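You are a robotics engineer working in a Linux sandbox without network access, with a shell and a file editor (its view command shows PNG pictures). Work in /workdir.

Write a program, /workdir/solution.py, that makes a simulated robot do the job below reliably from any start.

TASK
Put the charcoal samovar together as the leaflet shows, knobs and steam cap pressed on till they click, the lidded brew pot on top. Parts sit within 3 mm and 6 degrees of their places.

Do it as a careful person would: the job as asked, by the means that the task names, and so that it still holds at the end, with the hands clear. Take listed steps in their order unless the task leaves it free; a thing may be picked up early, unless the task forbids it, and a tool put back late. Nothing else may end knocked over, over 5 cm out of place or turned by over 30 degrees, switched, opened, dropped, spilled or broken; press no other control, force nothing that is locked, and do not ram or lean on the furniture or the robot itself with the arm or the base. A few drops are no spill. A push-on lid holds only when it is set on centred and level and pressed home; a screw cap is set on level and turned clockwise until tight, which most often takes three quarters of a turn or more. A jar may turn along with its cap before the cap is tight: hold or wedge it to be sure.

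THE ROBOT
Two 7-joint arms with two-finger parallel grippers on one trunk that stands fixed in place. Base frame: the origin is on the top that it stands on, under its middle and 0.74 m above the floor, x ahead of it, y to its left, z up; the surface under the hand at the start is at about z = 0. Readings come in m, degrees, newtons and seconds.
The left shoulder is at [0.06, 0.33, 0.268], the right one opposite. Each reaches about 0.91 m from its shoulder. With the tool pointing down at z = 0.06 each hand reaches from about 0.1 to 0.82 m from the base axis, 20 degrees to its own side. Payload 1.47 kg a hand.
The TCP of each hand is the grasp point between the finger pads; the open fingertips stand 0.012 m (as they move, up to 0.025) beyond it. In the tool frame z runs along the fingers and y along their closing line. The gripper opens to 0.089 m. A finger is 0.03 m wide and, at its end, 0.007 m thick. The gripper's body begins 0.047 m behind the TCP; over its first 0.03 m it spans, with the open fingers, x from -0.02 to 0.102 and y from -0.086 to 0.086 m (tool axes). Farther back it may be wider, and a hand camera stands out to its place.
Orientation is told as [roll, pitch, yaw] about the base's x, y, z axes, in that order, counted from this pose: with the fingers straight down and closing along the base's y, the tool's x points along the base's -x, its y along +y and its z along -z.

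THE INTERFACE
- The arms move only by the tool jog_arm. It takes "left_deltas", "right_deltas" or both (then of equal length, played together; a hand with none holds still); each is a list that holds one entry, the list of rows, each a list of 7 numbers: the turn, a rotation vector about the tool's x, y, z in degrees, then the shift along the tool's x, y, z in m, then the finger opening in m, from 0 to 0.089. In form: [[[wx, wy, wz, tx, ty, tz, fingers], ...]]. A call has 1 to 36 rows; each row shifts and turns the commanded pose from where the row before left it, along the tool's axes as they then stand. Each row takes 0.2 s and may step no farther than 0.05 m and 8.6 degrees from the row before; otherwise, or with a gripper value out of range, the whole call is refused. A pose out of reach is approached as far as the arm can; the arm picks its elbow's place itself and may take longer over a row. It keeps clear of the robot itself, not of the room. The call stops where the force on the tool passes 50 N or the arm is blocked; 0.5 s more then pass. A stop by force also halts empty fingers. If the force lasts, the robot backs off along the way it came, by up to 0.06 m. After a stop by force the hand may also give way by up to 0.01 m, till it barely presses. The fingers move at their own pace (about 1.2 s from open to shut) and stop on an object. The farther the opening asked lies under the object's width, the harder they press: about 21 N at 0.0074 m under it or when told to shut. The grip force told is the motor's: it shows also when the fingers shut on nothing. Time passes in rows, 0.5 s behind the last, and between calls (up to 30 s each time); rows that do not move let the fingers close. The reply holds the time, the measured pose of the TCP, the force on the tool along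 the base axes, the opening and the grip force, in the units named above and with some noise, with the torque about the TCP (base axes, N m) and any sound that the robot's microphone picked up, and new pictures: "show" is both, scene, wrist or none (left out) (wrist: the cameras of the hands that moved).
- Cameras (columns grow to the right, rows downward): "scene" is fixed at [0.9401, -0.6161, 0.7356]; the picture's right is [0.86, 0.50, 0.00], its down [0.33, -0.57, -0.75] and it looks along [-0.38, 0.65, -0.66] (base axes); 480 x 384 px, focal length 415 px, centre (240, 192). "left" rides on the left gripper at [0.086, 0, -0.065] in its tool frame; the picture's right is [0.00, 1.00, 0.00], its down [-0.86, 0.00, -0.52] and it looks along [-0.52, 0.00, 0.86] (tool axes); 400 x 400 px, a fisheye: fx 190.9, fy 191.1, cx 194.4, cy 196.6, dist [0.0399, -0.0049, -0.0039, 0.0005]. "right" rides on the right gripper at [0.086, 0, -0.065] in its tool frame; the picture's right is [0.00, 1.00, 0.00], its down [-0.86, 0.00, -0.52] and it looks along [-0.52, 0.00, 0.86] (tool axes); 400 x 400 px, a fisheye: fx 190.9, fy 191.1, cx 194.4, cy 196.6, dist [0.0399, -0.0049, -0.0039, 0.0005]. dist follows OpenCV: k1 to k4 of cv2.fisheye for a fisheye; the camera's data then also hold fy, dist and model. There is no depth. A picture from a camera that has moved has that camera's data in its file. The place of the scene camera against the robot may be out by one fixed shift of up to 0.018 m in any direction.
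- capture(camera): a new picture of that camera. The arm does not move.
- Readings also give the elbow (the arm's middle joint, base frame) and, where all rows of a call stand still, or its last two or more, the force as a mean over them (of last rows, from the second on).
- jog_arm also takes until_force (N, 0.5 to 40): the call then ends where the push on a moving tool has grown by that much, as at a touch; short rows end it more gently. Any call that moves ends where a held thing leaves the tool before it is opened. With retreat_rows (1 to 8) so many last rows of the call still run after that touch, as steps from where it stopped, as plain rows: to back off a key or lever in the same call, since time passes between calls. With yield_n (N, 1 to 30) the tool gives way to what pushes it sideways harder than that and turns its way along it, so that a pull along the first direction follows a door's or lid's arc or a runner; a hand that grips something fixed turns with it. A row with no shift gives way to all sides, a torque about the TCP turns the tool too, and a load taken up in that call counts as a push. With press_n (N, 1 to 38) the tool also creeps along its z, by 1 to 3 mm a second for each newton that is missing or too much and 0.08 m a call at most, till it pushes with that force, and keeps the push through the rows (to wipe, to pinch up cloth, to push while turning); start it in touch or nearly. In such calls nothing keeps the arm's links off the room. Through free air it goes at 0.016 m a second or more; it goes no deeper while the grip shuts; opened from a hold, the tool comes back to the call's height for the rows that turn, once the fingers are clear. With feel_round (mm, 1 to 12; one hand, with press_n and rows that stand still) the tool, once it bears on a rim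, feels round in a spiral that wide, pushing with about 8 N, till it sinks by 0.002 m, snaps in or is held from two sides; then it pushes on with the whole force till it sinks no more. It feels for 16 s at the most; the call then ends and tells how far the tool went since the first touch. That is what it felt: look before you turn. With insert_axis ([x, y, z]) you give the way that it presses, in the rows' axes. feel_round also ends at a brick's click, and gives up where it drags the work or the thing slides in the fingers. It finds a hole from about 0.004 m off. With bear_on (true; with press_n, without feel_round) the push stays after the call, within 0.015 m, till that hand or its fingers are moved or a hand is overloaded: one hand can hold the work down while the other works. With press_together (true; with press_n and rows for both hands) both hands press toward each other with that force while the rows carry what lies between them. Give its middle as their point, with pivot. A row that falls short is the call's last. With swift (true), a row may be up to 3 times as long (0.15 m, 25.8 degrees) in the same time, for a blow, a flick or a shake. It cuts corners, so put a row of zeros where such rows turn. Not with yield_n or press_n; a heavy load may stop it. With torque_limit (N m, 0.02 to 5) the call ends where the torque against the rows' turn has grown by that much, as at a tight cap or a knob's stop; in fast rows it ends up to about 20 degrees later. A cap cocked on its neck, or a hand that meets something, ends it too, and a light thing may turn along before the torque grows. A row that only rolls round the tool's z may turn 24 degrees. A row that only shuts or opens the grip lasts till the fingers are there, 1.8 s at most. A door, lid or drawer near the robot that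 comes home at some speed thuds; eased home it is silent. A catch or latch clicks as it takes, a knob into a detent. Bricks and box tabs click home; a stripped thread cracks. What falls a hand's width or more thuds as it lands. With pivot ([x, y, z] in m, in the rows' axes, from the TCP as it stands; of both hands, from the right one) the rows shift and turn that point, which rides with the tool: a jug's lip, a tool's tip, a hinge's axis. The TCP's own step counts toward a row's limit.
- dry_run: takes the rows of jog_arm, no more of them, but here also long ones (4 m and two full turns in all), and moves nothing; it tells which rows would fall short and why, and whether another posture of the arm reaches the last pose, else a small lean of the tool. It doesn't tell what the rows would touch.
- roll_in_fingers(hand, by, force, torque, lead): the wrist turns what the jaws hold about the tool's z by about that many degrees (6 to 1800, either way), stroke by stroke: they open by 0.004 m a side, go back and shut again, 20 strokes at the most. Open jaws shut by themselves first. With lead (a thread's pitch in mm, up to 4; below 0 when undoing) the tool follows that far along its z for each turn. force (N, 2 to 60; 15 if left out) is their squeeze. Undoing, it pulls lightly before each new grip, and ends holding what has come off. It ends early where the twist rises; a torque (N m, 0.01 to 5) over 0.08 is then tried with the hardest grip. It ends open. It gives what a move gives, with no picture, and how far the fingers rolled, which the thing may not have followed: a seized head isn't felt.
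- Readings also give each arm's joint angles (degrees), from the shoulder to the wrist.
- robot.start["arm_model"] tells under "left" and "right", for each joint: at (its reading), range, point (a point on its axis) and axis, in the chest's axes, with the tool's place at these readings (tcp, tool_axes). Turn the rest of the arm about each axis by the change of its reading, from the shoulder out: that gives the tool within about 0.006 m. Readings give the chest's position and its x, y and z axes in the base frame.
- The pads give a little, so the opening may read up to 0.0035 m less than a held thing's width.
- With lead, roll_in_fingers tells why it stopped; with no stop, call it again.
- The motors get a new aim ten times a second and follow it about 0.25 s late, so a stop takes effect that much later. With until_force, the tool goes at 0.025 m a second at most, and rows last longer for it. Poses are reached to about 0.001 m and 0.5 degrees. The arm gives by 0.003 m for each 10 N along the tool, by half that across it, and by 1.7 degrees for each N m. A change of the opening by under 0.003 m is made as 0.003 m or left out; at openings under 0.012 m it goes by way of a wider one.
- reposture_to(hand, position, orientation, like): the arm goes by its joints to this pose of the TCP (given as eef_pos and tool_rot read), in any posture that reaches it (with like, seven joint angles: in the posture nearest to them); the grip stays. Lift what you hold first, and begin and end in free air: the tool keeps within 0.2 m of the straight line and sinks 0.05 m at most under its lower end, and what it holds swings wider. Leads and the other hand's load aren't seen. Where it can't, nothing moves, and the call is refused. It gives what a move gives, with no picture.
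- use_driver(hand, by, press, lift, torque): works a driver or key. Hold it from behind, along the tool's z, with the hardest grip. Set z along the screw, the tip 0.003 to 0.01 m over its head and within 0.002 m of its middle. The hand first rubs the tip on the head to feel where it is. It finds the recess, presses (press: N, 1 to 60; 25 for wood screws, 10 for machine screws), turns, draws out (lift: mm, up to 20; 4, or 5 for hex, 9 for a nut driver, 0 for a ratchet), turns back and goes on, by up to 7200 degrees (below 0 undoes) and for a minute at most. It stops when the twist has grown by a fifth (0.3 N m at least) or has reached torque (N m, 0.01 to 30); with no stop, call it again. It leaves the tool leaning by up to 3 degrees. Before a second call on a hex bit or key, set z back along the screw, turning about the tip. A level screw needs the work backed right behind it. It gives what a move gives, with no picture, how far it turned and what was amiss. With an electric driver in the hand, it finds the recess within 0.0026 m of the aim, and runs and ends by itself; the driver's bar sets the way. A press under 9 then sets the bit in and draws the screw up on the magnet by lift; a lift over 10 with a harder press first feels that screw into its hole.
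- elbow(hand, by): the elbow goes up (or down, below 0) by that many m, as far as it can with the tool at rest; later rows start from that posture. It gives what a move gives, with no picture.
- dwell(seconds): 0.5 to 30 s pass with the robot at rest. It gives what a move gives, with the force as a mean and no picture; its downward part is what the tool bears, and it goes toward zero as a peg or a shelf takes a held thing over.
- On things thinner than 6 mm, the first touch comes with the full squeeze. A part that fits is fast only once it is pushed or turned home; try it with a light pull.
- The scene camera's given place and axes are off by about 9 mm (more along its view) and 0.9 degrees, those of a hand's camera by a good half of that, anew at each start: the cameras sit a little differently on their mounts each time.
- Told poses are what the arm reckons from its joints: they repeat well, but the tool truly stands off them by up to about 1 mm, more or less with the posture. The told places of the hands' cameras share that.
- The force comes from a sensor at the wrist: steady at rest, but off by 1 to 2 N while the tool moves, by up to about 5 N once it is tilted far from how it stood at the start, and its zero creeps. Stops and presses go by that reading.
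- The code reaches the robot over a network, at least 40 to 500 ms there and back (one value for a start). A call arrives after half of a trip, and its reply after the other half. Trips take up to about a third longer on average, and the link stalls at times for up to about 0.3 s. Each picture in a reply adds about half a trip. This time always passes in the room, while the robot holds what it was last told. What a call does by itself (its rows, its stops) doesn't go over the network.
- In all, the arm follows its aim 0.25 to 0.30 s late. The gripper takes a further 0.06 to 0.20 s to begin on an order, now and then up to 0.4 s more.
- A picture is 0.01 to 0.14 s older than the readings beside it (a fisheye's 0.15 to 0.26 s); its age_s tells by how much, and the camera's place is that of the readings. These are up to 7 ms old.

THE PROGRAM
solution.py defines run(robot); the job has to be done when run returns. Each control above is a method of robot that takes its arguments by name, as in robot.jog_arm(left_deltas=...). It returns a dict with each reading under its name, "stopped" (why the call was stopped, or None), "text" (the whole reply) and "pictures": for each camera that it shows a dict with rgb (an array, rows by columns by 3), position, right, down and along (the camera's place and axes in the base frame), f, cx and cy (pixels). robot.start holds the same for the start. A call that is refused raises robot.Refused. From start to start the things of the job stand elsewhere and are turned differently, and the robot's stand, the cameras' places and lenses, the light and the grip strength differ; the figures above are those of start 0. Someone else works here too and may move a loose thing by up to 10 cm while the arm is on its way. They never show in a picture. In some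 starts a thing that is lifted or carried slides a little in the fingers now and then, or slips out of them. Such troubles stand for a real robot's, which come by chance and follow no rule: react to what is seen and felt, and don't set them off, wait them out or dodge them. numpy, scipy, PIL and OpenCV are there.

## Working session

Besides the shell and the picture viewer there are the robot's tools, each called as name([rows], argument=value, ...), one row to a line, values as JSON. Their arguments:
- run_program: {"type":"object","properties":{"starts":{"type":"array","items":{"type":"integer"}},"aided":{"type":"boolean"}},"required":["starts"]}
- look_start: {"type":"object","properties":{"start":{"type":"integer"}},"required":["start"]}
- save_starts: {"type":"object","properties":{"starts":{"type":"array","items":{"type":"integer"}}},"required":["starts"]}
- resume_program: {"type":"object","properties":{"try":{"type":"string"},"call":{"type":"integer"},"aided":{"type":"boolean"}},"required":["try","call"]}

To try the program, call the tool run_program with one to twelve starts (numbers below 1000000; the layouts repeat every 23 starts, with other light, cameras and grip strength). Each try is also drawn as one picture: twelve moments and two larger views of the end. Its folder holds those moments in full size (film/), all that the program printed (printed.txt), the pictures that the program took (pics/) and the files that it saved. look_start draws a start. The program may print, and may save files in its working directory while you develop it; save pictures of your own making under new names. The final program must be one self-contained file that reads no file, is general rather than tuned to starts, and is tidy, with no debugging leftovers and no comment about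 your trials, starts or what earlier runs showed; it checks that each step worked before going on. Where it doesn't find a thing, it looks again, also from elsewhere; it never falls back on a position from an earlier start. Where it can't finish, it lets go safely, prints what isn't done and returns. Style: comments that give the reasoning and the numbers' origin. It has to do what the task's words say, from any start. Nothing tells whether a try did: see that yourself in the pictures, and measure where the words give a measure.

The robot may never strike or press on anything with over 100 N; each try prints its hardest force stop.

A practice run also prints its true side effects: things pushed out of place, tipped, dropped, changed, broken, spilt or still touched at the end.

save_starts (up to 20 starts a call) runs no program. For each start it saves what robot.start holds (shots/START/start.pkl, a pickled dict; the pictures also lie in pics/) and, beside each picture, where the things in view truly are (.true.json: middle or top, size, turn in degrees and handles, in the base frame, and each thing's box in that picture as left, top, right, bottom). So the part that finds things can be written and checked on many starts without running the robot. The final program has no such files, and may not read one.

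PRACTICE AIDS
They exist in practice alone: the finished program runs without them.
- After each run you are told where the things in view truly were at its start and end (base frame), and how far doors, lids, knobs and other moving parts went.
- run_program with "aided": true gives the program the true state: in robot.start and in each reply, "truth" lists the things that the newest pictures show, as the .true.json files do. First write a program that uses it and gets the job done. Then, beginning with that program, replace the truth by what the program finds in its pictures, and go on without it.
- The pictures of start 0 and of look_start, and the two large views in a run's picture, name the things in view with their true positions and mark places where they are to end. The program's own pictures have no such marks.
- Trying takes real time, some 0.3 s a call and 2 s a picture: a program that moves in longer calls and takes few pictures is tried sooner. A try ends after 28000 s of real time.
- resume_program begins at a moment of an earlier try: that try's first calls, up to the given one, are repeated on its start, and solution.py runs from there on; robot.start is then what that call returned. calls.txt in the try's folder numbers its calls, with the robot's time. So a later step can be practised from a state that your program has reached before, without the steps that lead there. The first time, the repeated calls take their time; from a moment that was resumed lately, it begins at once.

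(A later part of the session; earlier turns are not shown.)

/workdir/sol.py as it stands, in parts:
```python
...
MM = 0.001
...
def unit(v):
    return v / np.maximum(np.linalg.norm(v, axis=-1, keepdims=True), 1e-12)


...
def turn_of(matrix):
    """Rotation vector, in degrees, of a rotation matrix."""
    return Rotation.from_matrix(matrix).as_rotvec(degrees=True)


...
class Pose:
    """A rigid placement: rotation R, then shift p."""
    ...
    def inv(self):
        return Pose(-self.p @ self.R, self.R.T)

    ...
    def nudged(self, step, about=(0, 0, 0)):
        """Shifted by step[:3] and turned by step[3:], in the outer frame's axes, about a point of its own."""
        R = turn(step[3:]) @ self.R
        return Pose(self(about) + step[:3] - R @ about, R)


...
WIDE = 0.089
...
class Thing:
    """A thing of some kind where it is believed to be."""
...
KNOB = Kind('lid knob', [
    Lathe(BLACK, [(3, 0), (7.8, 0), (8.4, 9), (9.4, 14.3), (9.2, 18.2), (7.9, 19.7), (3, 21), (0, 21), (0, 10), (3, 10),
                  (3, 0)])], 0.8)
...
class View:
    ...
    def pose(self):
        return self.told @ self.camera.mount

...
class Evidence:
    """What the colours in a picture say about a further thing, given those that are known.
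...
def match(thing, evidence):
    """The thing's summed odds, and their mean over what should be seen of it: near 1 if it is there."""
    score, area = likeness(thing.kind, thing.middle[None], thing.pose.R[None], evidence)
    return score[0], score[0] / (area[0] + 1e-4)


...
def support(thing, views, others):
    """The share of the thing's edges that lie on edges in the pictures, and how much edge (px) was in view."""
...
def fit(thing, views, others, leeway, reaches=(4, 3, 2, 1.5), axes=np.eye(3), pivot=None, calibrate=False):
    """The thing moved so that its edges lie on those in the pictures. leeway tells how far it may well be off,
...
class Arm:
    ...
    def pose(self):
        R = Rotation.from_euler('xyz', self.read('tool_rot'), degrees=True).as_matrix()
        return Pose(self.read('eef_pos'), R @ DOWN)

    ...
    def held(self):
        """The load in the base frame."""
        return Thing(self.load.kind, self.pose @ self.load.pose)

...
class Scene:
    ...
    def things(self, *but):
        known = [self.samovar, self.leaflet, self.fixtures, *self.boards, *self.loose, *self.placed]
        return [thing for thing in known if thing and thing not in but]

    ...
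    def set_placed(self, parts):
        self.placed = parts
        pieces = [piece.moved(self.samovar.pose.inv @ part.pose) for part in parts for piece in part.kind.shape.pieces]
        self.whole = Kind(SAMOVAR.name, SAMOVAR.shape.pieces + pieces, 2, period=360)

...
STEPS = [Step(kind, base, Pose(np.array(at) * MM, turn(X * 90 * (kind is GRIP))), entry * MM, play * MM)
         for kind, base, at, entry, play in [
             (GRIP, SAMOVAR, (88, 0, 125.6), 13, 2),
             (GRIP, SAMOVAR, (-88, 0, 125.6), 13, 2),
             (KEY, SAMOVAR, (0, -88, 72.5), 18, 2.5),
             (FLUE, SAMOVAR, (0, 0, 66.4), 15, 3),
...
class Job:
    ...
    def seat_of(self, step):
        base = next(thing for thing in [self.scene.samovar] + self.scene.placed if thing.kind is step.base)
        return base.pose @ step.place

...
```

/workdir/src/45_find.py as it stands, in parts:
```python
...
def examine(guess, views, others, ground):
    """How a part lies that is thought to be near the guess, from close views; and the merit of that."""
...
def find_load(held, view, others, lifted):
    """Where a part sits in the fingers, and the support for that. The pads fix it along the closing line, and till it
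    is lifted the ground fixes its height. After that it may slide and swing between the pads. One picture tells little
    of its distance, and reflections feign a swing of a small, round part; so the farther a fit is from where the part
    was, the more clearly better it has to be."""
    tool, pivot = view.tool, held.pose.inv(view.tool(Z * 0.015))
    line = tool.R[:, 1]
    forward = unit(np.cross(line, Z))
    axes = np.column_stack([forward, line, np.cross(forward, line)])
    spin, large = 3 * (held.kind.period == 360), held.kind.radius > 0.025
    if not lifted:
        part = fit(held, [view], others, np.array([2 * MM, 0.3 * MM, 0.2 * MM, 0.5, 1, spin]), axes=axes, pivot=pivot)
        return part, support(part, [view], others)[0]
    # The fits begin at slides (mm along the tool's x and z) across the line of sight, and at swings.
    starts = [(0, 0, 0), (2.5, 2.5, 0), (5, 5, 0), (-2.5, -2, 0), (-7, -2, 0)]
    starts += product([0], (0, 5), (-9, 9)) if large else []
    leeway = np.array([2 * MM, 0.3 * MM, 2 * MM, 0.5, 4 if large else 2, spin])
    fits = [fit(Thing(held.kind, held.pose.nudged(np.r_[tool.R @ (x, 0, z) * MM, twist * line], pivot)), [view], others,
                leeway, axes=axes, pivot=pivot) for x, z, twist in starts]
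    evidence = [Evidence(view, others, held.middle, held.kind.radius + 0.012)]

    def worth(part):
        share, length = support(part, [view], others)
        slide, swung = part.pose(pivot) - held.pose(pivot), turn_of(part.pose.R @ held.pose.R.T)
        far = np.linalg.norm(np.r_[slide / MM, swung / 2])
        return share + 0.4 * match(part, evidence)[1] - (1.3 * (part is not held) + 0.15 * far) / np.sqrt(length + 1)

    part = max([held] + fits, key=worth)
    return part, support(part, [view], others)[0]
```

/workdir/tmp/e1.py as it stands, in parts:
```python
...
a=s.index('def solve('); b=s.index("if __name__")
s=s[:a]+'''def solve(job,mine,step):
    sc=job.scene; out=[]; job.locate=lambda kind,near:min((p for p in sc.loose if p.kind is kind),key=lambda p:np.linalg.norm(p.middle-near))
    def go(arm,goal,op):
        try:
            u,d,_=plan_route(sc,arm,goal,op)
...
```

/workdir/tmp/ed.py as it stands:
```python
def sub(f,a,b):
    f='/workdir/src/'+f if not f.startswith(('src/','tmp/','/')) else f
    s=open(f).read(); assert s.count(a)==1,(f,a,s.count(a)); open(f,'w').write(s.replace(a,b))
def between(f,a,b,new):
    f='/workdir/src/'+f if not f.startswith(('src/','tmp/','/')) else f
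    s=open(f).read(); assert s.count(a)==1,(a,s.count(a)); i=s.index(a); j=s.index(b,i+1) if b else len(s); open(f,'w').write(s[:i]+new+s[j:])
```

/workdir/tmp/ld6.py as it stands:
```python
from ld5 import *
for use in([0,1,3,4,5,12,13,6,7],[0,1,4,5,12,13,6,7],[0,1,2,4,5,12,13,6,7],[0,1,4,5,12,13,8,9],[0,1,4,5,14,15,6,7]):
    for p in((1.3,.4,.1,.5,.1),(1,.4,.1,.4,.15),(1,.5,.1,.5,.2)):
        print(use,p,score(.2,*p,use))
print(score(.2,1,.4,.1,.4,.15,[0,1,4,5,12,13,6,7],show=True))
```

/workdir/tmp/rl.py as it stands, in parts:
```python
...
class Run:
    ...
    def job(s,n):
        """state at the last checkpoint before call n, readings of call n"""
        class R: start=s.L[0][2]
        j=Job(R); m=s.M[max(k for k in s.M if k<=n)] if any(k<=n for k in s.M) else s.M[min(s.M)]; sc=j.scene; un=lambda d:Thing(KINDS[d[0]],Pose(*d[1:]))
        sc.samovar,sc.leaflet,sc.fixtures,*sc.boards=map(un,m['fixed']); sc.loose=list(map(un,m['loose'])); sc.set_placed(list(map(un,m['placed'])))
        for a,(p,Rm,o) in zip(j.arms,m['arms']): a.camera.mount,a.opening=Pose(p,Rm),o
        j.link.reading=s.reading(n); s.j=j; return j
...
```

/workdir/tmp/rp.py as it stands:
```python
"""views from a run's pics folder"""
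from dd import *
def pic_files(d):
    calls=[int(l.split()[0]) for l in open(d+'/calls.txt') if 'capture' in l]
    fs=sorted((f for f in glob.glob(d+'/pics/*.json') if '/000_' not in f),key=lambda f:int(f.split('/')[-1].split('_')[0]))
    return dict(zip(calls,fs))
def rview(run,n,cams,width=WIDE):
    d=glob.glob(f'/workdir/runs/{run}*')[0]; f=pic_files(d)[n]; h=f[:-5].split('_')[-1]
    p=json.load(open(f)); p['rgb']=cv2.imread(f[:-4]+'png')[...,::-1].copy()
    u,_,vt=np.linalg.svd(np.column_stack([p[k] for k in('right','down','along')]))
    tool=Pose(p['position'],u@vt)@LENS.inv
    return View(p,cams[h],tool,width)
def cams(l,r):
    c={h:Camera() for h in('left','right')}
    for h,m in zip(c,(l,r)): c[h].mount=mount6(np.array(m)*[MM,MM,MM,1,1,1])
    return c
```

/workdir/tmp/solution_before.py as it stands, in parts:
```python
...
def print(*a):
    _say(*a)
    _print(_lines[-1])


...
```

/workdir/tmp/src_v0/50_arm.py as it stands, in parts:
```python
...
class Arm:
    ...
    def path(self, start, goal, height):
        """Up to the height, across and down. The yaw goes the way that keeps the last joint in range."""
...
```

```bash
cd /workdir; ./py tmp/ld6.py 2>&1 | tail -50; cat tmp/p106b.py; cat tmp/p106.py
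```

```text
[0, 1, 3, 4, 5, 12, 13, 6, 7] (1.3, 0.4, 0.1, 0.5, 0.1) 21/643 rms [0.72 0.72 0.59] | 30/322 rms [0.97 1.5  1.53] | 192/321 rms [3.31 2.77 3.41]
[0, 1, 3, 4, 5, 12, 13, 6, 7] (1, 0.4, 0.1, 0.4, 0.15) 20/643 rms [0.73 0.73 0.61] | 29/322 rms [0.97 1.46 1.46] | 192/321 rms [3.28 2.82 3.4 ]
[0, 1, 3, 4, 5, 12, 13, 6, 7] (1, 0.5, 0.1, 0.5, 0.2) 20/643 rms [0.72 0.75 0.6 ] | 27/322 rms [0.93 1.44 1.46] | 199/321 rms [3.5  2.88 3.32]
[0, 1, 4, 5, 12, 13, 6, 7] (1.3, 0.4, 0.1, 0.5, 0.1) 20/643 rms [0.7  0.65 0.59] | 27/322 rms [0.8  1.57 1.54] | 220/321 rms [4.01 3.19 3.68]
[0, 1, 4, 5, 12, 13, 6, 7] (1, 0.4, 0.1, 0.4, 0.15) 19/643 rms [0.71 0.67 0.61] | 26/322 rms [0.8  1.54 1.47] | 220/321 rms [3.99 3.22 3.59]
[0, 1, 4, 5, 12, 13, 6, 7] (1, 0.5, 0.1, 0.5, 0.2) 19/643 rms [0.7  0.68 0.6 ] | 25/322 rms [0.78 1.52 1.47] | 226/321 rms [4.12 3.23 3.51]
[0, 1, 2, 4, 5, 12, 13, 6, 7] (1.3, 0.4, 0.1, 0.5, 0.1) 20/643 rms [0.7  0.65 0.59] | 34/322 rms [0.95 1.62 1.54] | 196/321 rms [3.69 2.81 3.43]
[0, 1, 2, 4, 5, 12, 13, 6, 7] (1, 0.4, 0.1, 0.4, 0.15) 19/643 rms [0.71 0.66 0.61] | 32/322 rms [0.95 1.58 1.47] | 196/321 rms [3.65 2.69 3.42]
[0, 1, 2, 4, 5, 12, 13, 6, 7] (1, 0.5, 0.1, 0.5, 0.2) 19/643 rms [0.7  0.68 0.6 ] | 29/322 rms [0.89 1.53 1.46] | 204/321 rms [3.82 2.79 3.32]
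[0, 1, 4, 5, 12, 13, 8, 9] (1.3, 0.4, 0.1, 0.5, 0.1) 19/643 rms [0.69 0.65 0.59] | 29/322 rms [0.84 1.46 1.54] | 213/321 rms [3.93 3.08 3.54]
[0, 1, 4, 5, 12, 13, 8, 9] (1, 0.4, 0.1, 0.4, 0.15) 19/643 rms [0.71 0.67 0.6 ] | 27/322 rms [0.84 1.45 1.47] | 213/321 rms [3.91 3.09 3.49]
[0, 1, 4, 5, 12, 13, 8, 9] (1, 0.5, 0.1, 0.5, 0.2) 19/643 rms [0.7  0.68 0.6 ] | 25/322 rms [0.78 1.43 1.48] | 219/321 rms [4.08 3.15 3.5 ]
[0, 1, 4, 5, 14, 15, 6, 7] (1.3, 0.4, 0.1, 0.5, 0.1) 24/643 rms [0.73 0.69 0.59] | 38/322 rms [1.02 1.46 1.4 ] | 198/321 rms [3.67 2.97 3.55]
[0, 1, 4, 5, 14, 15, 6, 7] (1, 0.4, 0.1, 0.4, 0.15) 25/643 rms [0.75 0.72 0.61] | 37/322 rms [1.03 1.42 1.38] | 196/321 rms [3.62 2.94 3.42]
[0, 1, 4, 5, 14, 15, 6, 7] (1, 0.5, 0.1, 0.5, 0.2) 24/643 rms [0.72 0.71 0.61] | 37/322 rms [1.03 1.41 1.39] | 199/321 rms [3.76 2.96 3.3 ]
  FA 040_start106 467 tap key [  0.46 265.81   0.29] 1 [  1.13   0.05  -2.67  -2.01   0.68 252.56   0.38   0.06  -0.77]
  FA 019_start25 269 ring lid [  0.26 480.61   0.61] 4 [  2.16  -0.07   0.31   0.17   0.76 485.6    0.62  -0.27   2.79]
  FA 019_start25 272 ring lid [  0.25 485.55   0.63] 4 [  2.42  -0.13  -0.3    0.27   0.75 483.37   0.55  -0.38   2.41]
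  FA 025_start79 459 brew pot [  0.25 564.83   0.29] 1 [ -2.    -0.52   0.59   0.45   0.67 543.87   0.3   -0.9   -1.49]
  FA 025_start79 462 brew pot [  0.27 564.81   0.35] 1 [ -2.28  -0.37   0.72   0.46   0.66 543.84   0.43  -0.66  -1.59]
  FA 032_start89 115 wooden grip [  0.27 124.81  -0.01] 4 [  2.17  -0.21   0.13  -0.05   0.74 118.74   0.05  -0.33   2.68]
  FA 032_start89 117 wooden grip [  0.24 124.87  -0.02] 1 [  2.31  -0.18   0.09  -0.1    0.74 118.79   0.09  -0.28   2.83]
  FA 034_start100 421 crown [  0.16 369.85   0.59] 12 [ -0.1   -0.05  -4.33  -0.81   0.53 374.98   0.72  -0.04  -4.19]
  FA 034_start100 424 crown [  0.16 369.98   0.45] 12 [  0.16   0.03  -4.61  -0.28   0.56 377.56   0.61   0.1   -4.17]
  FA 041_start1163 611 crown [  0.31 265.42   0.63] 1 [  2.19   0.16  -0.16  -1.22   0.57 269.11   0.65   0.26   1.33]
  FA 021_start36 747 pot lid [  0.17 147.25   0.34] 1 [ -2.24   0.16  -1.24   0.06   0.52 173.63   0.42   0.25  -3.73]
  FA 022_start38 483 brew pot [  0.23 519.27   0.79] 12 [  0.23   0.09  -2.71   1.13   0.34 517.87   0.78   0.08  -2.92]
  FA 022_start49 611 pot lid [  0.28 165.98   0.08] 1 [ -2.02   0.26   0.    -0.82   0.62 158.82   0.12   0.4   -1.71]
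  FA 022_start49 614 pot lid [  0.25 164.47  -0.13] 1 [ -2.48   0.25   0.31  -0.72   0.63 160.11  -0.08   0.34  -1.78]
  FA 025_start75 208 tap key [  0.29 252.39   0.78] 12 [  0.23   0.08  -2.64   0.15   0.65 248.74   0.9    0.22  -1.97]
  FA 032_start86 324 ring lid [  0.22 505.78   0.88] 1 [ -1.34   0.26   2.55   0.59   0.38 483.58   0.88   0.34   1.11]
  FA 034_start97 217 wooden grip [  0.17 120.32   0.03] 12 [ -0.06   0.08  -3.97   0.45   0.71 125.48   0.18  -0.04  -4.59]
  FA 034_start97 220 wooden grip [  0.31 121.41   0.17] 12 [  0.01   0.23  -4.01   1.25   0.59 123.29   0.21   0.21  -4.55]
  FA 034_start99 490 tap key [  0.5  450.01   0.53] 1 [  2.61   0.33   0.65  -1.5    0.67 460.76   0.53   0.71   0.35]
19/643 rms [0.71 0.67 0.61] | 26/322 rms [0.8  1.54 1.47] | 220/321 rms [3.99 3.22 3.59]
from rp import *
import rl
r=rl.Run('038_start106'); j=r.job(100); sc=j.scene
c={a.name:a.camera for a in j.arms}
np.set_printoptions(precision=1,suppress=True)
V=lambda n,w=WIDE: rview('036_start106',n,c,w)
sc.loose=[]; sc.set_placed([])
for st in STEPS[:7]:
    t=Thing(st.kind,j.seat_of(st)); sc.set_placed(sc.placed+[t])
    if st.kind is LID:
        vs=[V(n) for n in (286,290,294) if n in pic_files(glob.glob('/workdir/runs/036_start106*')[0])]
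        print('lid views',len(vs), j.track_samovar(vs,[]), sc.samovar.pose.p*1e3,bearing(sc.samovar.pose.R[:,0]))
        o=sc.things(t); f=fit(t,vs,o,loose(.002,3),(5,4,3,2,1.5)); f=fit(with_pins_found(f,vs,o),vs,o,loose(.001,2),(2,1.5))
        print('lid',f.pose.p*1e3,bearing(f.pose.R[:,0]))
knob=Thing(KNOB,Pose([.516,-.424,.01])); knob,v=examine(knob,[V(547),V(551),V(555)],sc.things(),sc.ground); print('knob',knob.middle*1e3,angle(knob.pose.axis,Z),v)
v=V(563,.0196); held,sh=find_load(knob,v,sc.things(),False); load=v.tool.inv@held.pose; print('load',load.p*1e3,sh)
ims=[]
for n in (563,568,571):
    v=V(n,.0196); held,sh=find_load(Thing(KNOB,v.tool@load),v,sc.things(),True); load=v.tool.inv@held.pose; print('load',load.p*1e3,sh,angle(held.pose.axis,Z))
    print(j.track_samovar([v],[held]), sc.samovar.pose.p*1e3,bearing(sc.samovar.pose.R[:,0]),'seat',j.seat_of(STEPS[7]).p*1e3,'knob',held.pose.p*1e3)
    im,to=crop(v,held.pose.p-Z*.01,.04,600)
    raw=im.copy()
    for t in (held,sc.assembly): dots(im,to(outline(t,v,[o for o in (held,sc.assembly) if o is not t])[0]))
    ims.append(np.hstack([raw,im]))
cv2.imwrite('tmp/a.png',np.vstack(ims)[...,::-1])
for n in (568,571):
    view=V(n,.0196); held=Thing(KNOB,view.tool@load); others=sc.things()
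    tool, pivot = view.tool, held.pose.inv(view.tool(Z * 0.015))
    line = tool.R[:, 1]; forward = unit(np.cross(line, Z)); axes = np.column_stack([forward, line, np.cross(forward, line)])
    print(n,'held',np.round(support(held,[view],others),2).tolist(), axes[:,2])
    leeway = np.array([0.5 * MM, 0.3 * MM, 2.5 * MM, 0.5, 1.5, 0])
    for sink in (0,.003,.005,.007,.009):
        slid = Thing(held.kind, held.pose.shifted(-sink*Z))
        part = fit(slid, [view], others, leeway, axes=axes, pivot=pivot)
        print(sink,np.round(support(slid,[view],others),2).tolist(),(part.middle-held.middle)@tool.R*1e3,np.round(support(part,[view],others),2).tolist())
from rp import *
import rl
r=rl.Run('038_start106'); j=r.job(100); sc=j.scene
c={a.name:a.camera for a in j.arms}
d=glob.glob('/workdir/runs/036_start106*')[0]
np.set_printoptions(precision=1,suppress=True)
for n,f in pic_files(d).items():
  if 290<n<660:
    v=rview('036_start106',n,c)
    print(n,f.split('/')[-1],v.tool.p*1e3,'lean',round(angle(v.tool.axis,-Z)),'line',round(bearing(v.tool.R[:,1])))
print(sc.samovar.pose.p*1e3,bearing(sc.samovar.pose.R[:,0]))
```

```bash
cd /workdir; python3 - <<'E'
import sys; sys.path.insert(0,'tmp')
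from ed import *
between('src/45_find.py',"    # The fits begin at slides (mm along","    part = max([held] + fits, key=worth)",'''    # Each fit begins at a slide (mm) and a swing, with so many mm of leeway forward: first sunk, then shifted across
    # the line of sight, then swung.
    starts = [(-sink * axes[:, 2], 0, 0.5) for sink in (3.5, 7)]
    starts += [(tool.R @ (x, 0, z), 0, 2) for x, z in ((0, 0), (2.5, 2.5), (-2.5, -2), (-7, -2))]
    starts += [(0 * X, swing, 2) for swing in (-9, 9) if large]
    fits = [fit(Thing(held.kind, held.pose.nudged(np.r_[slide * MM, swing * line], pivot)), [view], others,
                np.array([free * MM, 0.3 * MM, 2.3 * MM, 0.5, 4 if large else 2, spin]), axes=axes, pivot=pivot)
            for slide, swing, free in starts]
    evidence = [Evidence(view, others, held.middle, held.kind.radius + 0.012)]

    def worth(part):
        share, length = support(part, [view], others)
        ahead, _, up = (part.pose(pivot) - held.pose(pivot)) @ axes / MM
        far = np.linalg.norm([ahead / 2, up / (2 if up > 0 else 10), turn_of(part.pose.R @ held.pose.R.T) @ line / 5])
        return share + 0.2 * match(part, evidence)[1] - ((part is not held) + far) / np.sqrt(length + 1)

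''')
sub('src/45_find.py','''of its distance, and reflections feign a swing of a small, round part; so the farther a fit is from where the part
    was, the more clearly better it has to be."""''','''of its distance, and reflections feign a swing; so the farther a fit is from where the part was, and the less that
    is the way its weight pulls, the more clearly better it has to be."""''')
E
cat tmp/ed.py; ./build.sh; grep -n "def find_load" -A36 src/45_find.py; ./py tmp/q041.py; ./py tmp/p106b.py | head -12
```

```text
def sub(f,a,b):
    f='/workdir/src/'+f if not f.startswith(('src/','tmp/','/')) else f
    s=open(f).read(); assert s.count(a)==1,(f,a,s.count(a)); open(f,'w').write(s.replace(a,b))
def between(f,a,b,new):
    f='/workdir/src/'+f if not f.startswith(('src/','tmp/','/')) else f
    s=open(f).read(); assert s.count(a)==1,(a,s.count(a)); i=s.index(a); j=s.index(b,i+1) if b else len(s); open(f,'w').write(s[:i]+new+s[j:])
225:def find_load(held, view, others, lifted):
226-    """Where a part sits in the fingers, and the support for that. The pads fix it along the closing line, and till it
227-    is lifted the ground fixes its height. After that it may slide and swing between the pads. One picture tells little
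228-    of its distance, and reflections feign a swing; so the farther a fit is from where the part was, and the less that
229-    is the way its weight pulls, the more clearly better it has to be."""
230-    tool, pivot = view.tool, held.pose.inv(view.tool(Z * 0.015))
231-    line = tool.R[:, 1]
232-    forward = unit(np.cross(line, Z))
233-    axes = np.column_stack([forward, line, np.cross(forward, line)])
234-    spin, large = 3 * (held.kind.period == 360), held.kind.radius > 0.025
235-    if not lifted:
236-        part = fit(held, [view], others, np.array([2 * MM, 0.3 * MM, 0.2 * MM, 0.5, 1, spin]), axes=axes, pivot=pivot)
237-        return part, support(part, [view], others)[0]
238-    # Each fit begins at a slide (mm) and a swing, with so many mm of leeway forward: first sunk, then shifted across
239-    # the line of sight, then swung.
240-    starts = [(-sink * axes[:, 2], 0, 0.5) for sink in (3.5, 7)]
241-    starts += [(tool.R @ (x, 0, z), 0, 2) for x, z in ((0, 0), (2.5, 2.5), (-2.5, -2), (-7, -2))]
242-    starts += [(0 * X, swing, 2) for swing in (-9, 9) if large]
243-    fits = [fit(Thing(held.kind, held.pose.nudged(np.r_[slide * MM, swing * line], pivot)), [view], others,
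244-                np.array([free * MM, 0.3 * MM, 2.3 * MM, 0.5, 4 if large else 2, spin]), axes=axes, pivot=pivot)
245-            for slide, swing, free in starts]
246-    evidence = [Evidence(view, others, held.middle, held.kind.radius + 0.012)]
247-
248-    def worth(part):
249-        share, length = support(part, [view], others)
250-        ahead, _, up = (part.pose(pivot) - held.pose(pivot)) @ axes / MM
251-        far = np.linalg.norm([ahead / 2, up / (2 if up > 0 else 10), turn_of(part.pose.R @ held.pose.R.T) @ line / 5])
252-        return share + 0.2 * match(part, evidence)[1] - ((part is not held) + far) / np.sqrt(length + 1)
253-
254-    part = max([held] + fits, key=worth)
255-    return part, support(part, [view], others)[0]
041_start1160 194 stay [  0.69 212.53] 0.63 best [  0.7  211.71] 0.63 [ 0.   -0.04 -0.01] truth-held [array([-0.11,  0.2 , -0.06])]
041_start1160 199 stay [  0.6  211.35] 0.02 best [  0.72 210.59] 0.04 [ 0.34  0.31 -0.73] truth-held [array([ 0.47, -0.07, -0.08])]
041_start1160 202 stay [  0.69 211.3 ] 0.13 best [  0.69 211.3 ] 0.13 [0. 0. 0.] truth-held [array([1.16, 0.3 , 0.91])]
041_start1160 627 stay [  0.64 520.01] 0.89 best [  0.67 507.62] 0.91 [-0.23 -0.01  0.18] truth-held [array([ 0.8 , -0.37, -0.37])]
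041_start1160 632 stay [  0.69 525.83] 0.87 best [  0.69 525.83] 0.87 [0. 0. 0.] truth-held [array([-0.8 ,  0.43,  0.13])]
041_start1160 634 stay [  0.19 525.75] 0.42 best [  0.73 522.37] 0.88 [ 0.14 -0.06  6.71] truth-held [array([0.08, 0.26, 6.34])]
041_start1159 648 stay [  0.6 154.9] 0.41 best [  0.63 150.12] 0.44 [ 0.04 -0.15 -0.05] truth-held [array([ 0.19,  0.83, -0.01])]
041_start1159 653 stay [  0.27 154.53] -0.16 best [  0.27 154.53] -0.16 [0. 0. 0.] truth-held [array([ 0.87,  0.34, -0.04])]
041_start1159 655 stay [  0.29 155.73] -0.27 best [  0.43 158.63] -0.17 [-0.14  0.35  1.58] truth-held [array([ 0.42, -0.13, -0.35])]
lid views 3 True [545.  -23.4   0. ] -54.1601349389102
lid [545.8 -22.9 143.2] -55.26578832938325
knob [ 516.7 -424.9   20.5] 0.0 0.8271752788405098
load [-0.5 -0.  35.1] 0.7188563448150442
load [-0.5 -0.  35.1] 0.7188563448150295 0.10422232542989465
True [545.  -23.4   0. ] -54.1601349389102 seat [521.6   9.1 157. ] knob [ 516.6 -425.    10. ]
load [-0.6  0.1 37. ] 0.4323599841002639 0.43500024240501745
True [544.4 -22.5   0. ] -54.041445770926266 seat [520.9   9.9 157. ] knob [521.2   8.9 204.8]
load [-0.6  0.2 44.1] 0.4255522967363889 0.36651625975460317
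True [544.8 -22.5   0. ] -54.28269780653068 seat [521.4  10.  157. ] knob [520.2  10.2 161.8]
568 held [0.27, 85.88] [0. 0. 1.]
0 [0.27, 85.88] [ 0.2 -0.   0.8] [0.29, 86.31]
```

View /workdir/tmp/a.png

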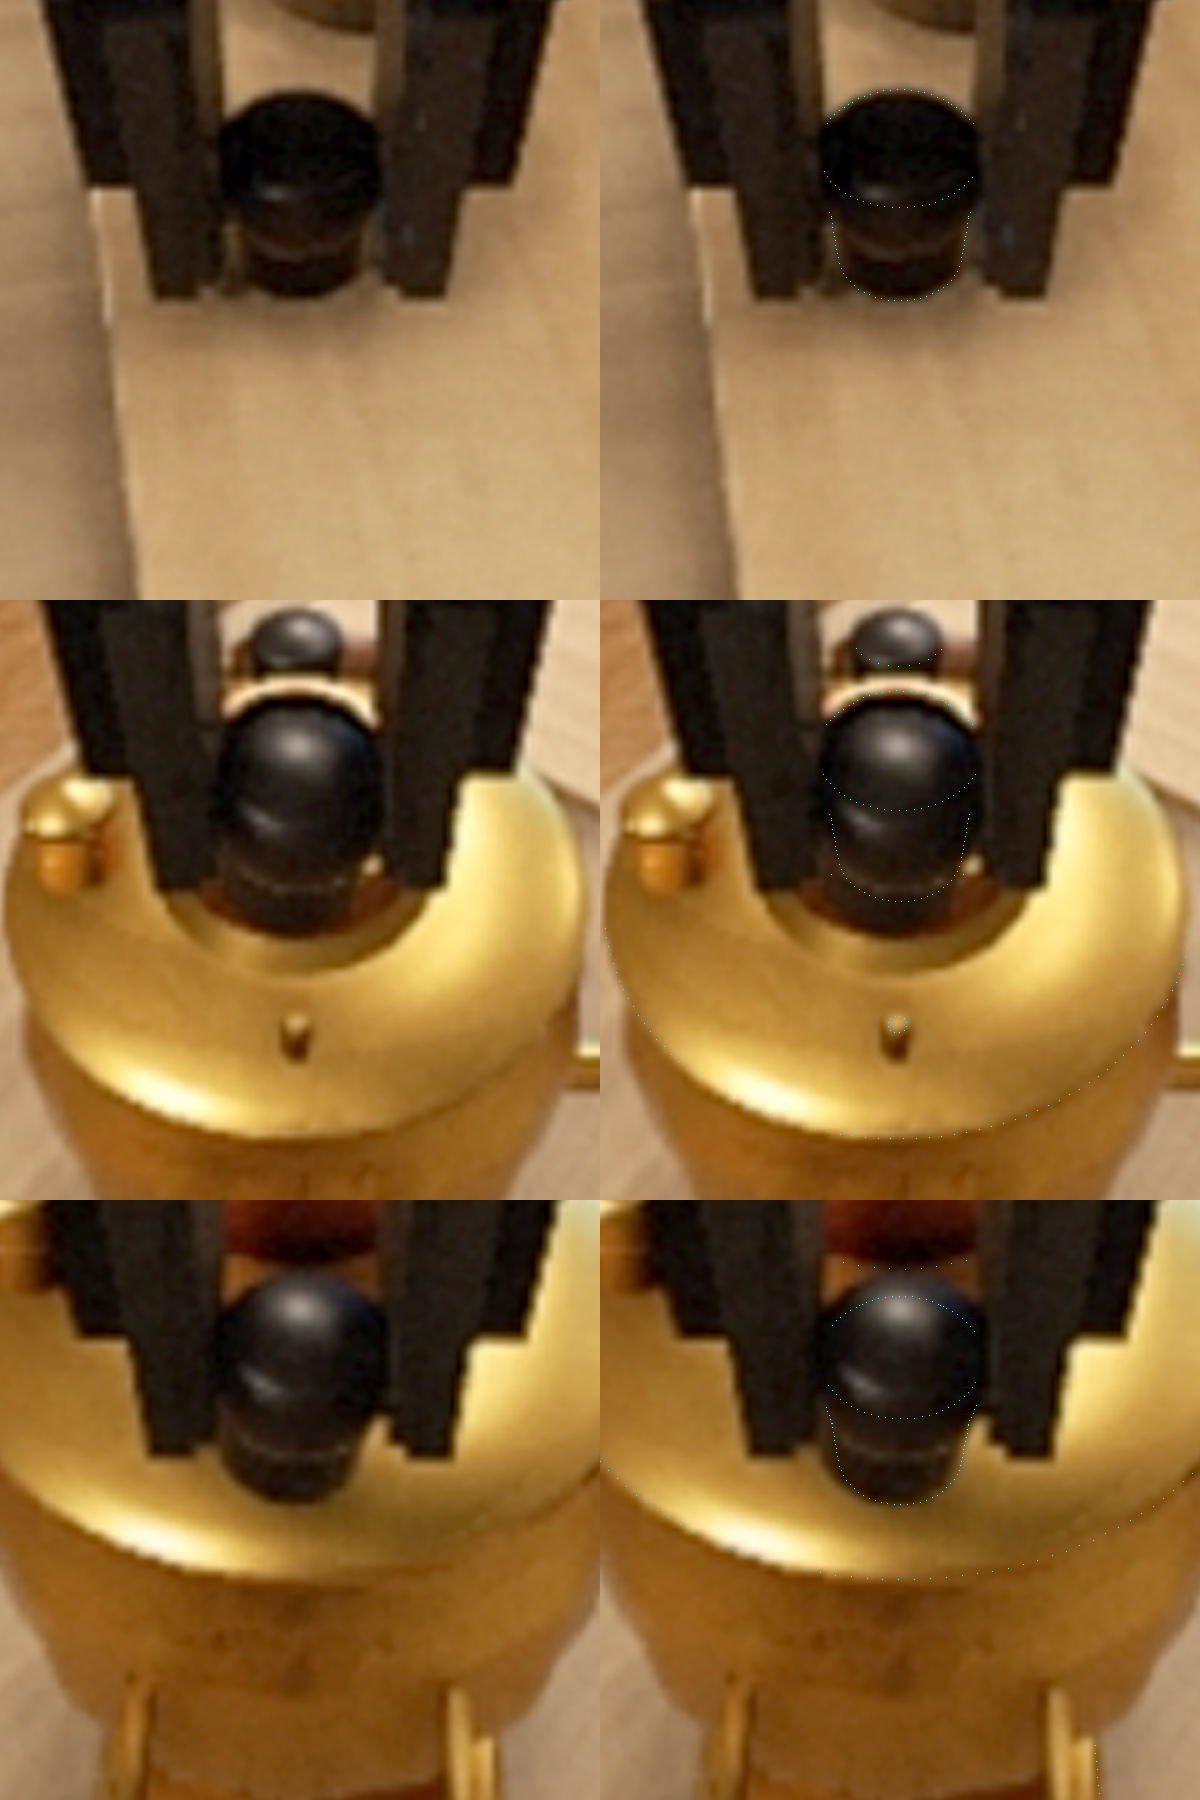

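```bash
cd /workdir; awk 'length>120' sol.py | wc -l; python3 -m pyflakes sol.py 2>&1 | head; grep -n "product" sol.py | head -5; cat tmp/end.py; cat tmp/sm.sh
```

```text
0
python3.13: No module named pyflakes
16:from itertools import pairwise, product
316:        arms = np.array(list(product((-1, 1), repeat=3))) * self.halves[:, None]
424:               for x, y in product((-40, 40), repeat=2)]
1488:        for pitch, side, past in product(range(0, 360, 10), (0, 5, -5, 9.5, -9.5, 12, -12), {depth, min(depth - 2, 5)}):
1571:    for (cost, tilt), spin in product(tilts, symmetries(kind, 15)):
"""measures a pasted 'truly, at the end' line"""
import sys,re,numpy as np
SEAT={'ring lid':[(0,0,159)],'tap key':[(0,-88,99)],'wooden grip':[(88,0,126),(-88,0,126)],'samovar crown':[(0,0,192)],'little brew pot':[(0,0,225)],'brew pot lid':[(0,0,257)],'black lid knob':[(40,0,167),(-40,0,167)],'steam cap':[(0,40,165)]}
PER={'ring lid':360,'tap key':180,'wooden grip':180,'little brew pot':360}
for line in sys.stdin:
    T=[(n.strip(),np.array(eval(p))*1e3,float(y)) for n,p,y in re.findall(r'([a-z ]+?) middle (\[[^\]]*\]), turned (\S+)',line)]
    if not T: continue
    _,c,y=next(t for t in T if t[0]=='charcoal samovar'); a=np.radians(y); R=np.array([[np.cos(a),-np.sin(a),0],[np.sin(a),np.cos(a),0],[0,0,1]]); o=c*[1,1,0]+R@[0,28.4,0]
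    out=[]
    for n,p,yy in T:
        if n in SEAT:
            d=min(np.linalg.norm(R.T@(p-o)-s) for s in SEAT[n]); out.append(f"{n.split()[-1]} {d:.1f}"+(f"/{(yy-y+PER[n]/2)%PER[n]-PER[n]/2:+.0f}°" if n in PER else ''))
    print(line[:3],len(out),'parts:',', '.join(out))
#!/bin/bash
# short account of runs: only what is out of the ordinary
for d in "$@"; do echo "== $d"; grep -E "DROPPED|SKIPPED|SHOVE|NO PLAN|Trying|Giving|HEARD|SOUGHT|REFOUND|REVIEW|ASIDE|sits False|track False|touch 8|Traceback|Error|no click|not clear|END|harness" $d/say.txt | cut -c1-150 | awk '/HEARD snap/{n++; next} {print} END{print "snaps", n}'; done
```

```bash
cd /workdir; cat > tmp/p106c.py <<'E'
from rp import *
import rl
r=rl.Run('038_start106'); j=r.job(100); sc=j.scene
c={a.name:a.camera for a in j.arms}
np.set_printoptions(precision=2,suppress=True)
V=lambda n,w=WIDE: rview('036_start106',n,c,w)
sc.loose=[]; sc.set_placed([])
for st in STEPS[:7]: sc.set_placed(sc.placed+[Thing(st.kind,j.seat_of(st))])
knob=Thing(KNOB,Pose([.516,-.424,.01])); knob,v=examine(knob,[V(547),V(551),V(555)],sc.things(),sc.ground)
v=V(563,.0196); held,sh=find_load(knob,v,sc.things(),False); load=v.tool.inv@held.pose; print(v.tool.R)
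for n in (568,571):
    view=V(n,.0196); held=Thing(KNOB,view.tool@load); others=sc.things()
    tool, pivot = view.tool, held.pose.inv(view.tool(Z * 0.015))
    line = tool.R[:, 1]; forward = unit(np.cross(line, Z)); axes = np.column_stack([forward, line, np.cross(forward, line)])
    ev=[Evidence(view, others, held.middle, held.kind.radius + 0.012)]
    print(n,'held',np.round(support(held,[view],others),2).tolist(),match(held,ev)[1])
    starts = [(-sink * axes[:, 2], 0, 0.5) for sink in (3.5, 7)]
    starts += [(tool.R @ (x, 0, z), 0, 2) for x, z in ((0, 0), (2.5, 2.5), (-2.5, -2), (-7, -2))]
    starts += [(tool.R @ (x, 0, z), s, 2) for x, z in ((0,0),(-2.5, -2)) for s in (-15,15)]
    for slide,swing,free in starts:
        part=fit(Thing(held.kind, held.pose.nudged(np.r_[slide * MM, swing * line], pivot)), [view], others,np.array([free * MM, 0.3 * MM, 2.3 * MM, 0.5, 2, 0]), axes=axes, pivot=pivot)
        print(slide@tool.R,swing,'->',(part.pose(pivot)-held.pose(pivot))@axes*1e3,(part.middle-held.middle)@tool.R*1e3,round(turn_of(part.pose.R @ held.pose.R.T) @ line,1),np.round(support(part,[view],others),2).tolist(),round(match(part,ev)[1],2))
E
./py tmp/p106c.py
```

```text
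[[ 0.97 -0.25  0.  ]
 [-0.25 -0.97  0.  ]
 [ 0.   -0.   -1.  ]]
568 held [0.3, 84.85] 0.18699425035382033
[ 0.01 -0.    3.5 ] 0 -> [ 0.07  0.07 -1.95] [-0.1   0.07  1.95] -0.2 [0.43, 85.68] 0.22
[ 0.02 -0.    7.  ] 0 -> [-0.13 -0.   -8.73] [ 0.26 -0.    8.73] 0.6 [0.29, 84.33] 0.47
[0. 0. 0.] 0 -> [0.06 0.   0.33] [-0.05  0.   -0.33] 0.1 [0.33, 86.01] 0.16
[2.5 0.  2.5] 0 -> [-1.48  0.04 -0.6 ] [1.46 0.03 0.59] -0.1 [0.41, 85.94] 0.27
[-2.5 -0.  -2. ] 0 -> [ 2.56 -0.01  1.99] [-2.55 -0.01 -1.98] 0.1 [0.1, 82.68] 0.03
[-7. -0. -2.] 0 -> [6.71 0.11 2.67] [-6.66  0.12 -2.65] 0.3 [0.34, 81.76] -0.15
[0. 0. 0.] -15 -> [-0.87 -0.01 -1.15] [-1.56 -0.01  0.7 ] -14.9 [0.27, 86.54] 0.1
[0. 0. 0.] 15 -> [0.24 0.03 0.24] [ 2.22  0.04 -0.44] 14.8 [0.38, 82.68] 0.29
[-2.5 -0.  -2. ] -15 -> [2.24 0.04 1.92] [-4.69  0.05 -2.36] -14.9 [0.2, 89.66] -0.06
[-2.5 -0.  -2. ] 15 -> [1.63 0.01 1.45] [ 0.95  0.01 -1.67] 15.6 [0.55, 82.46] 0.2
571 held [0.19, 84.85] 0.6117006226746423
[-0.01  0.    3.5 ] 0 -> [-0.09 -0.02 -5.09] [ 0.11 -0.02  5.09] 0.2 [0.36, 84.38] 0.71
[-0.02  0.    7.  ] 0 -> [-0.1   0.05 -8.79] [0.1  0.06 8.79] 0.2 [0.41, 85.49] 0.7
[0. 0. 0.] 0 -> [-0.41  0.    0.04] [ 0.44  0.   -0.03] 0.2 [0.21, 86.04] 0.58
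[2.5 0.  2.5] 0 -> [-2.67 -0.   -2.78] [2.67 0.   2.78] 0.0 [0.4, 85.95] 0.71
[-2.5 -0.  -2. ] 0 -> [ 3.04 -0.02  2.61] [-3.03 -0.02 -2.61] 0.1 [0.09, 82.85] 0.6
[-7. -0. -2.] 0 -> [6.92 0.03 2.02] [-6.86  0.03 -2.04] 0.3 [0.17, 81.41] 0.6
[0. 0. 0.] -15 -> [-0.34 -0.01 -0.59] [-2.12 -0.01  0.14] -15.0 [0.1, 86.69] 0.57
[0. 0. 0.] 15 -> [-0.96  0.05 -1.76] [3.45 0.05 1.56] 15.0 [0.31, 87.22] 0.69
[-2.5 -0.  -2. ] -15 -> [2.24 0.02 1.89] [-4.65  0.03 -2.33] -14.8 [0.17, 86.88] 0.58
[-2.5 -0.  -2. ] 15 -> [ 1.62 -0.07  1.31] [ 0.96 -0.08 -1.54] 15.5 [0.31, 84.51] 0.65
```

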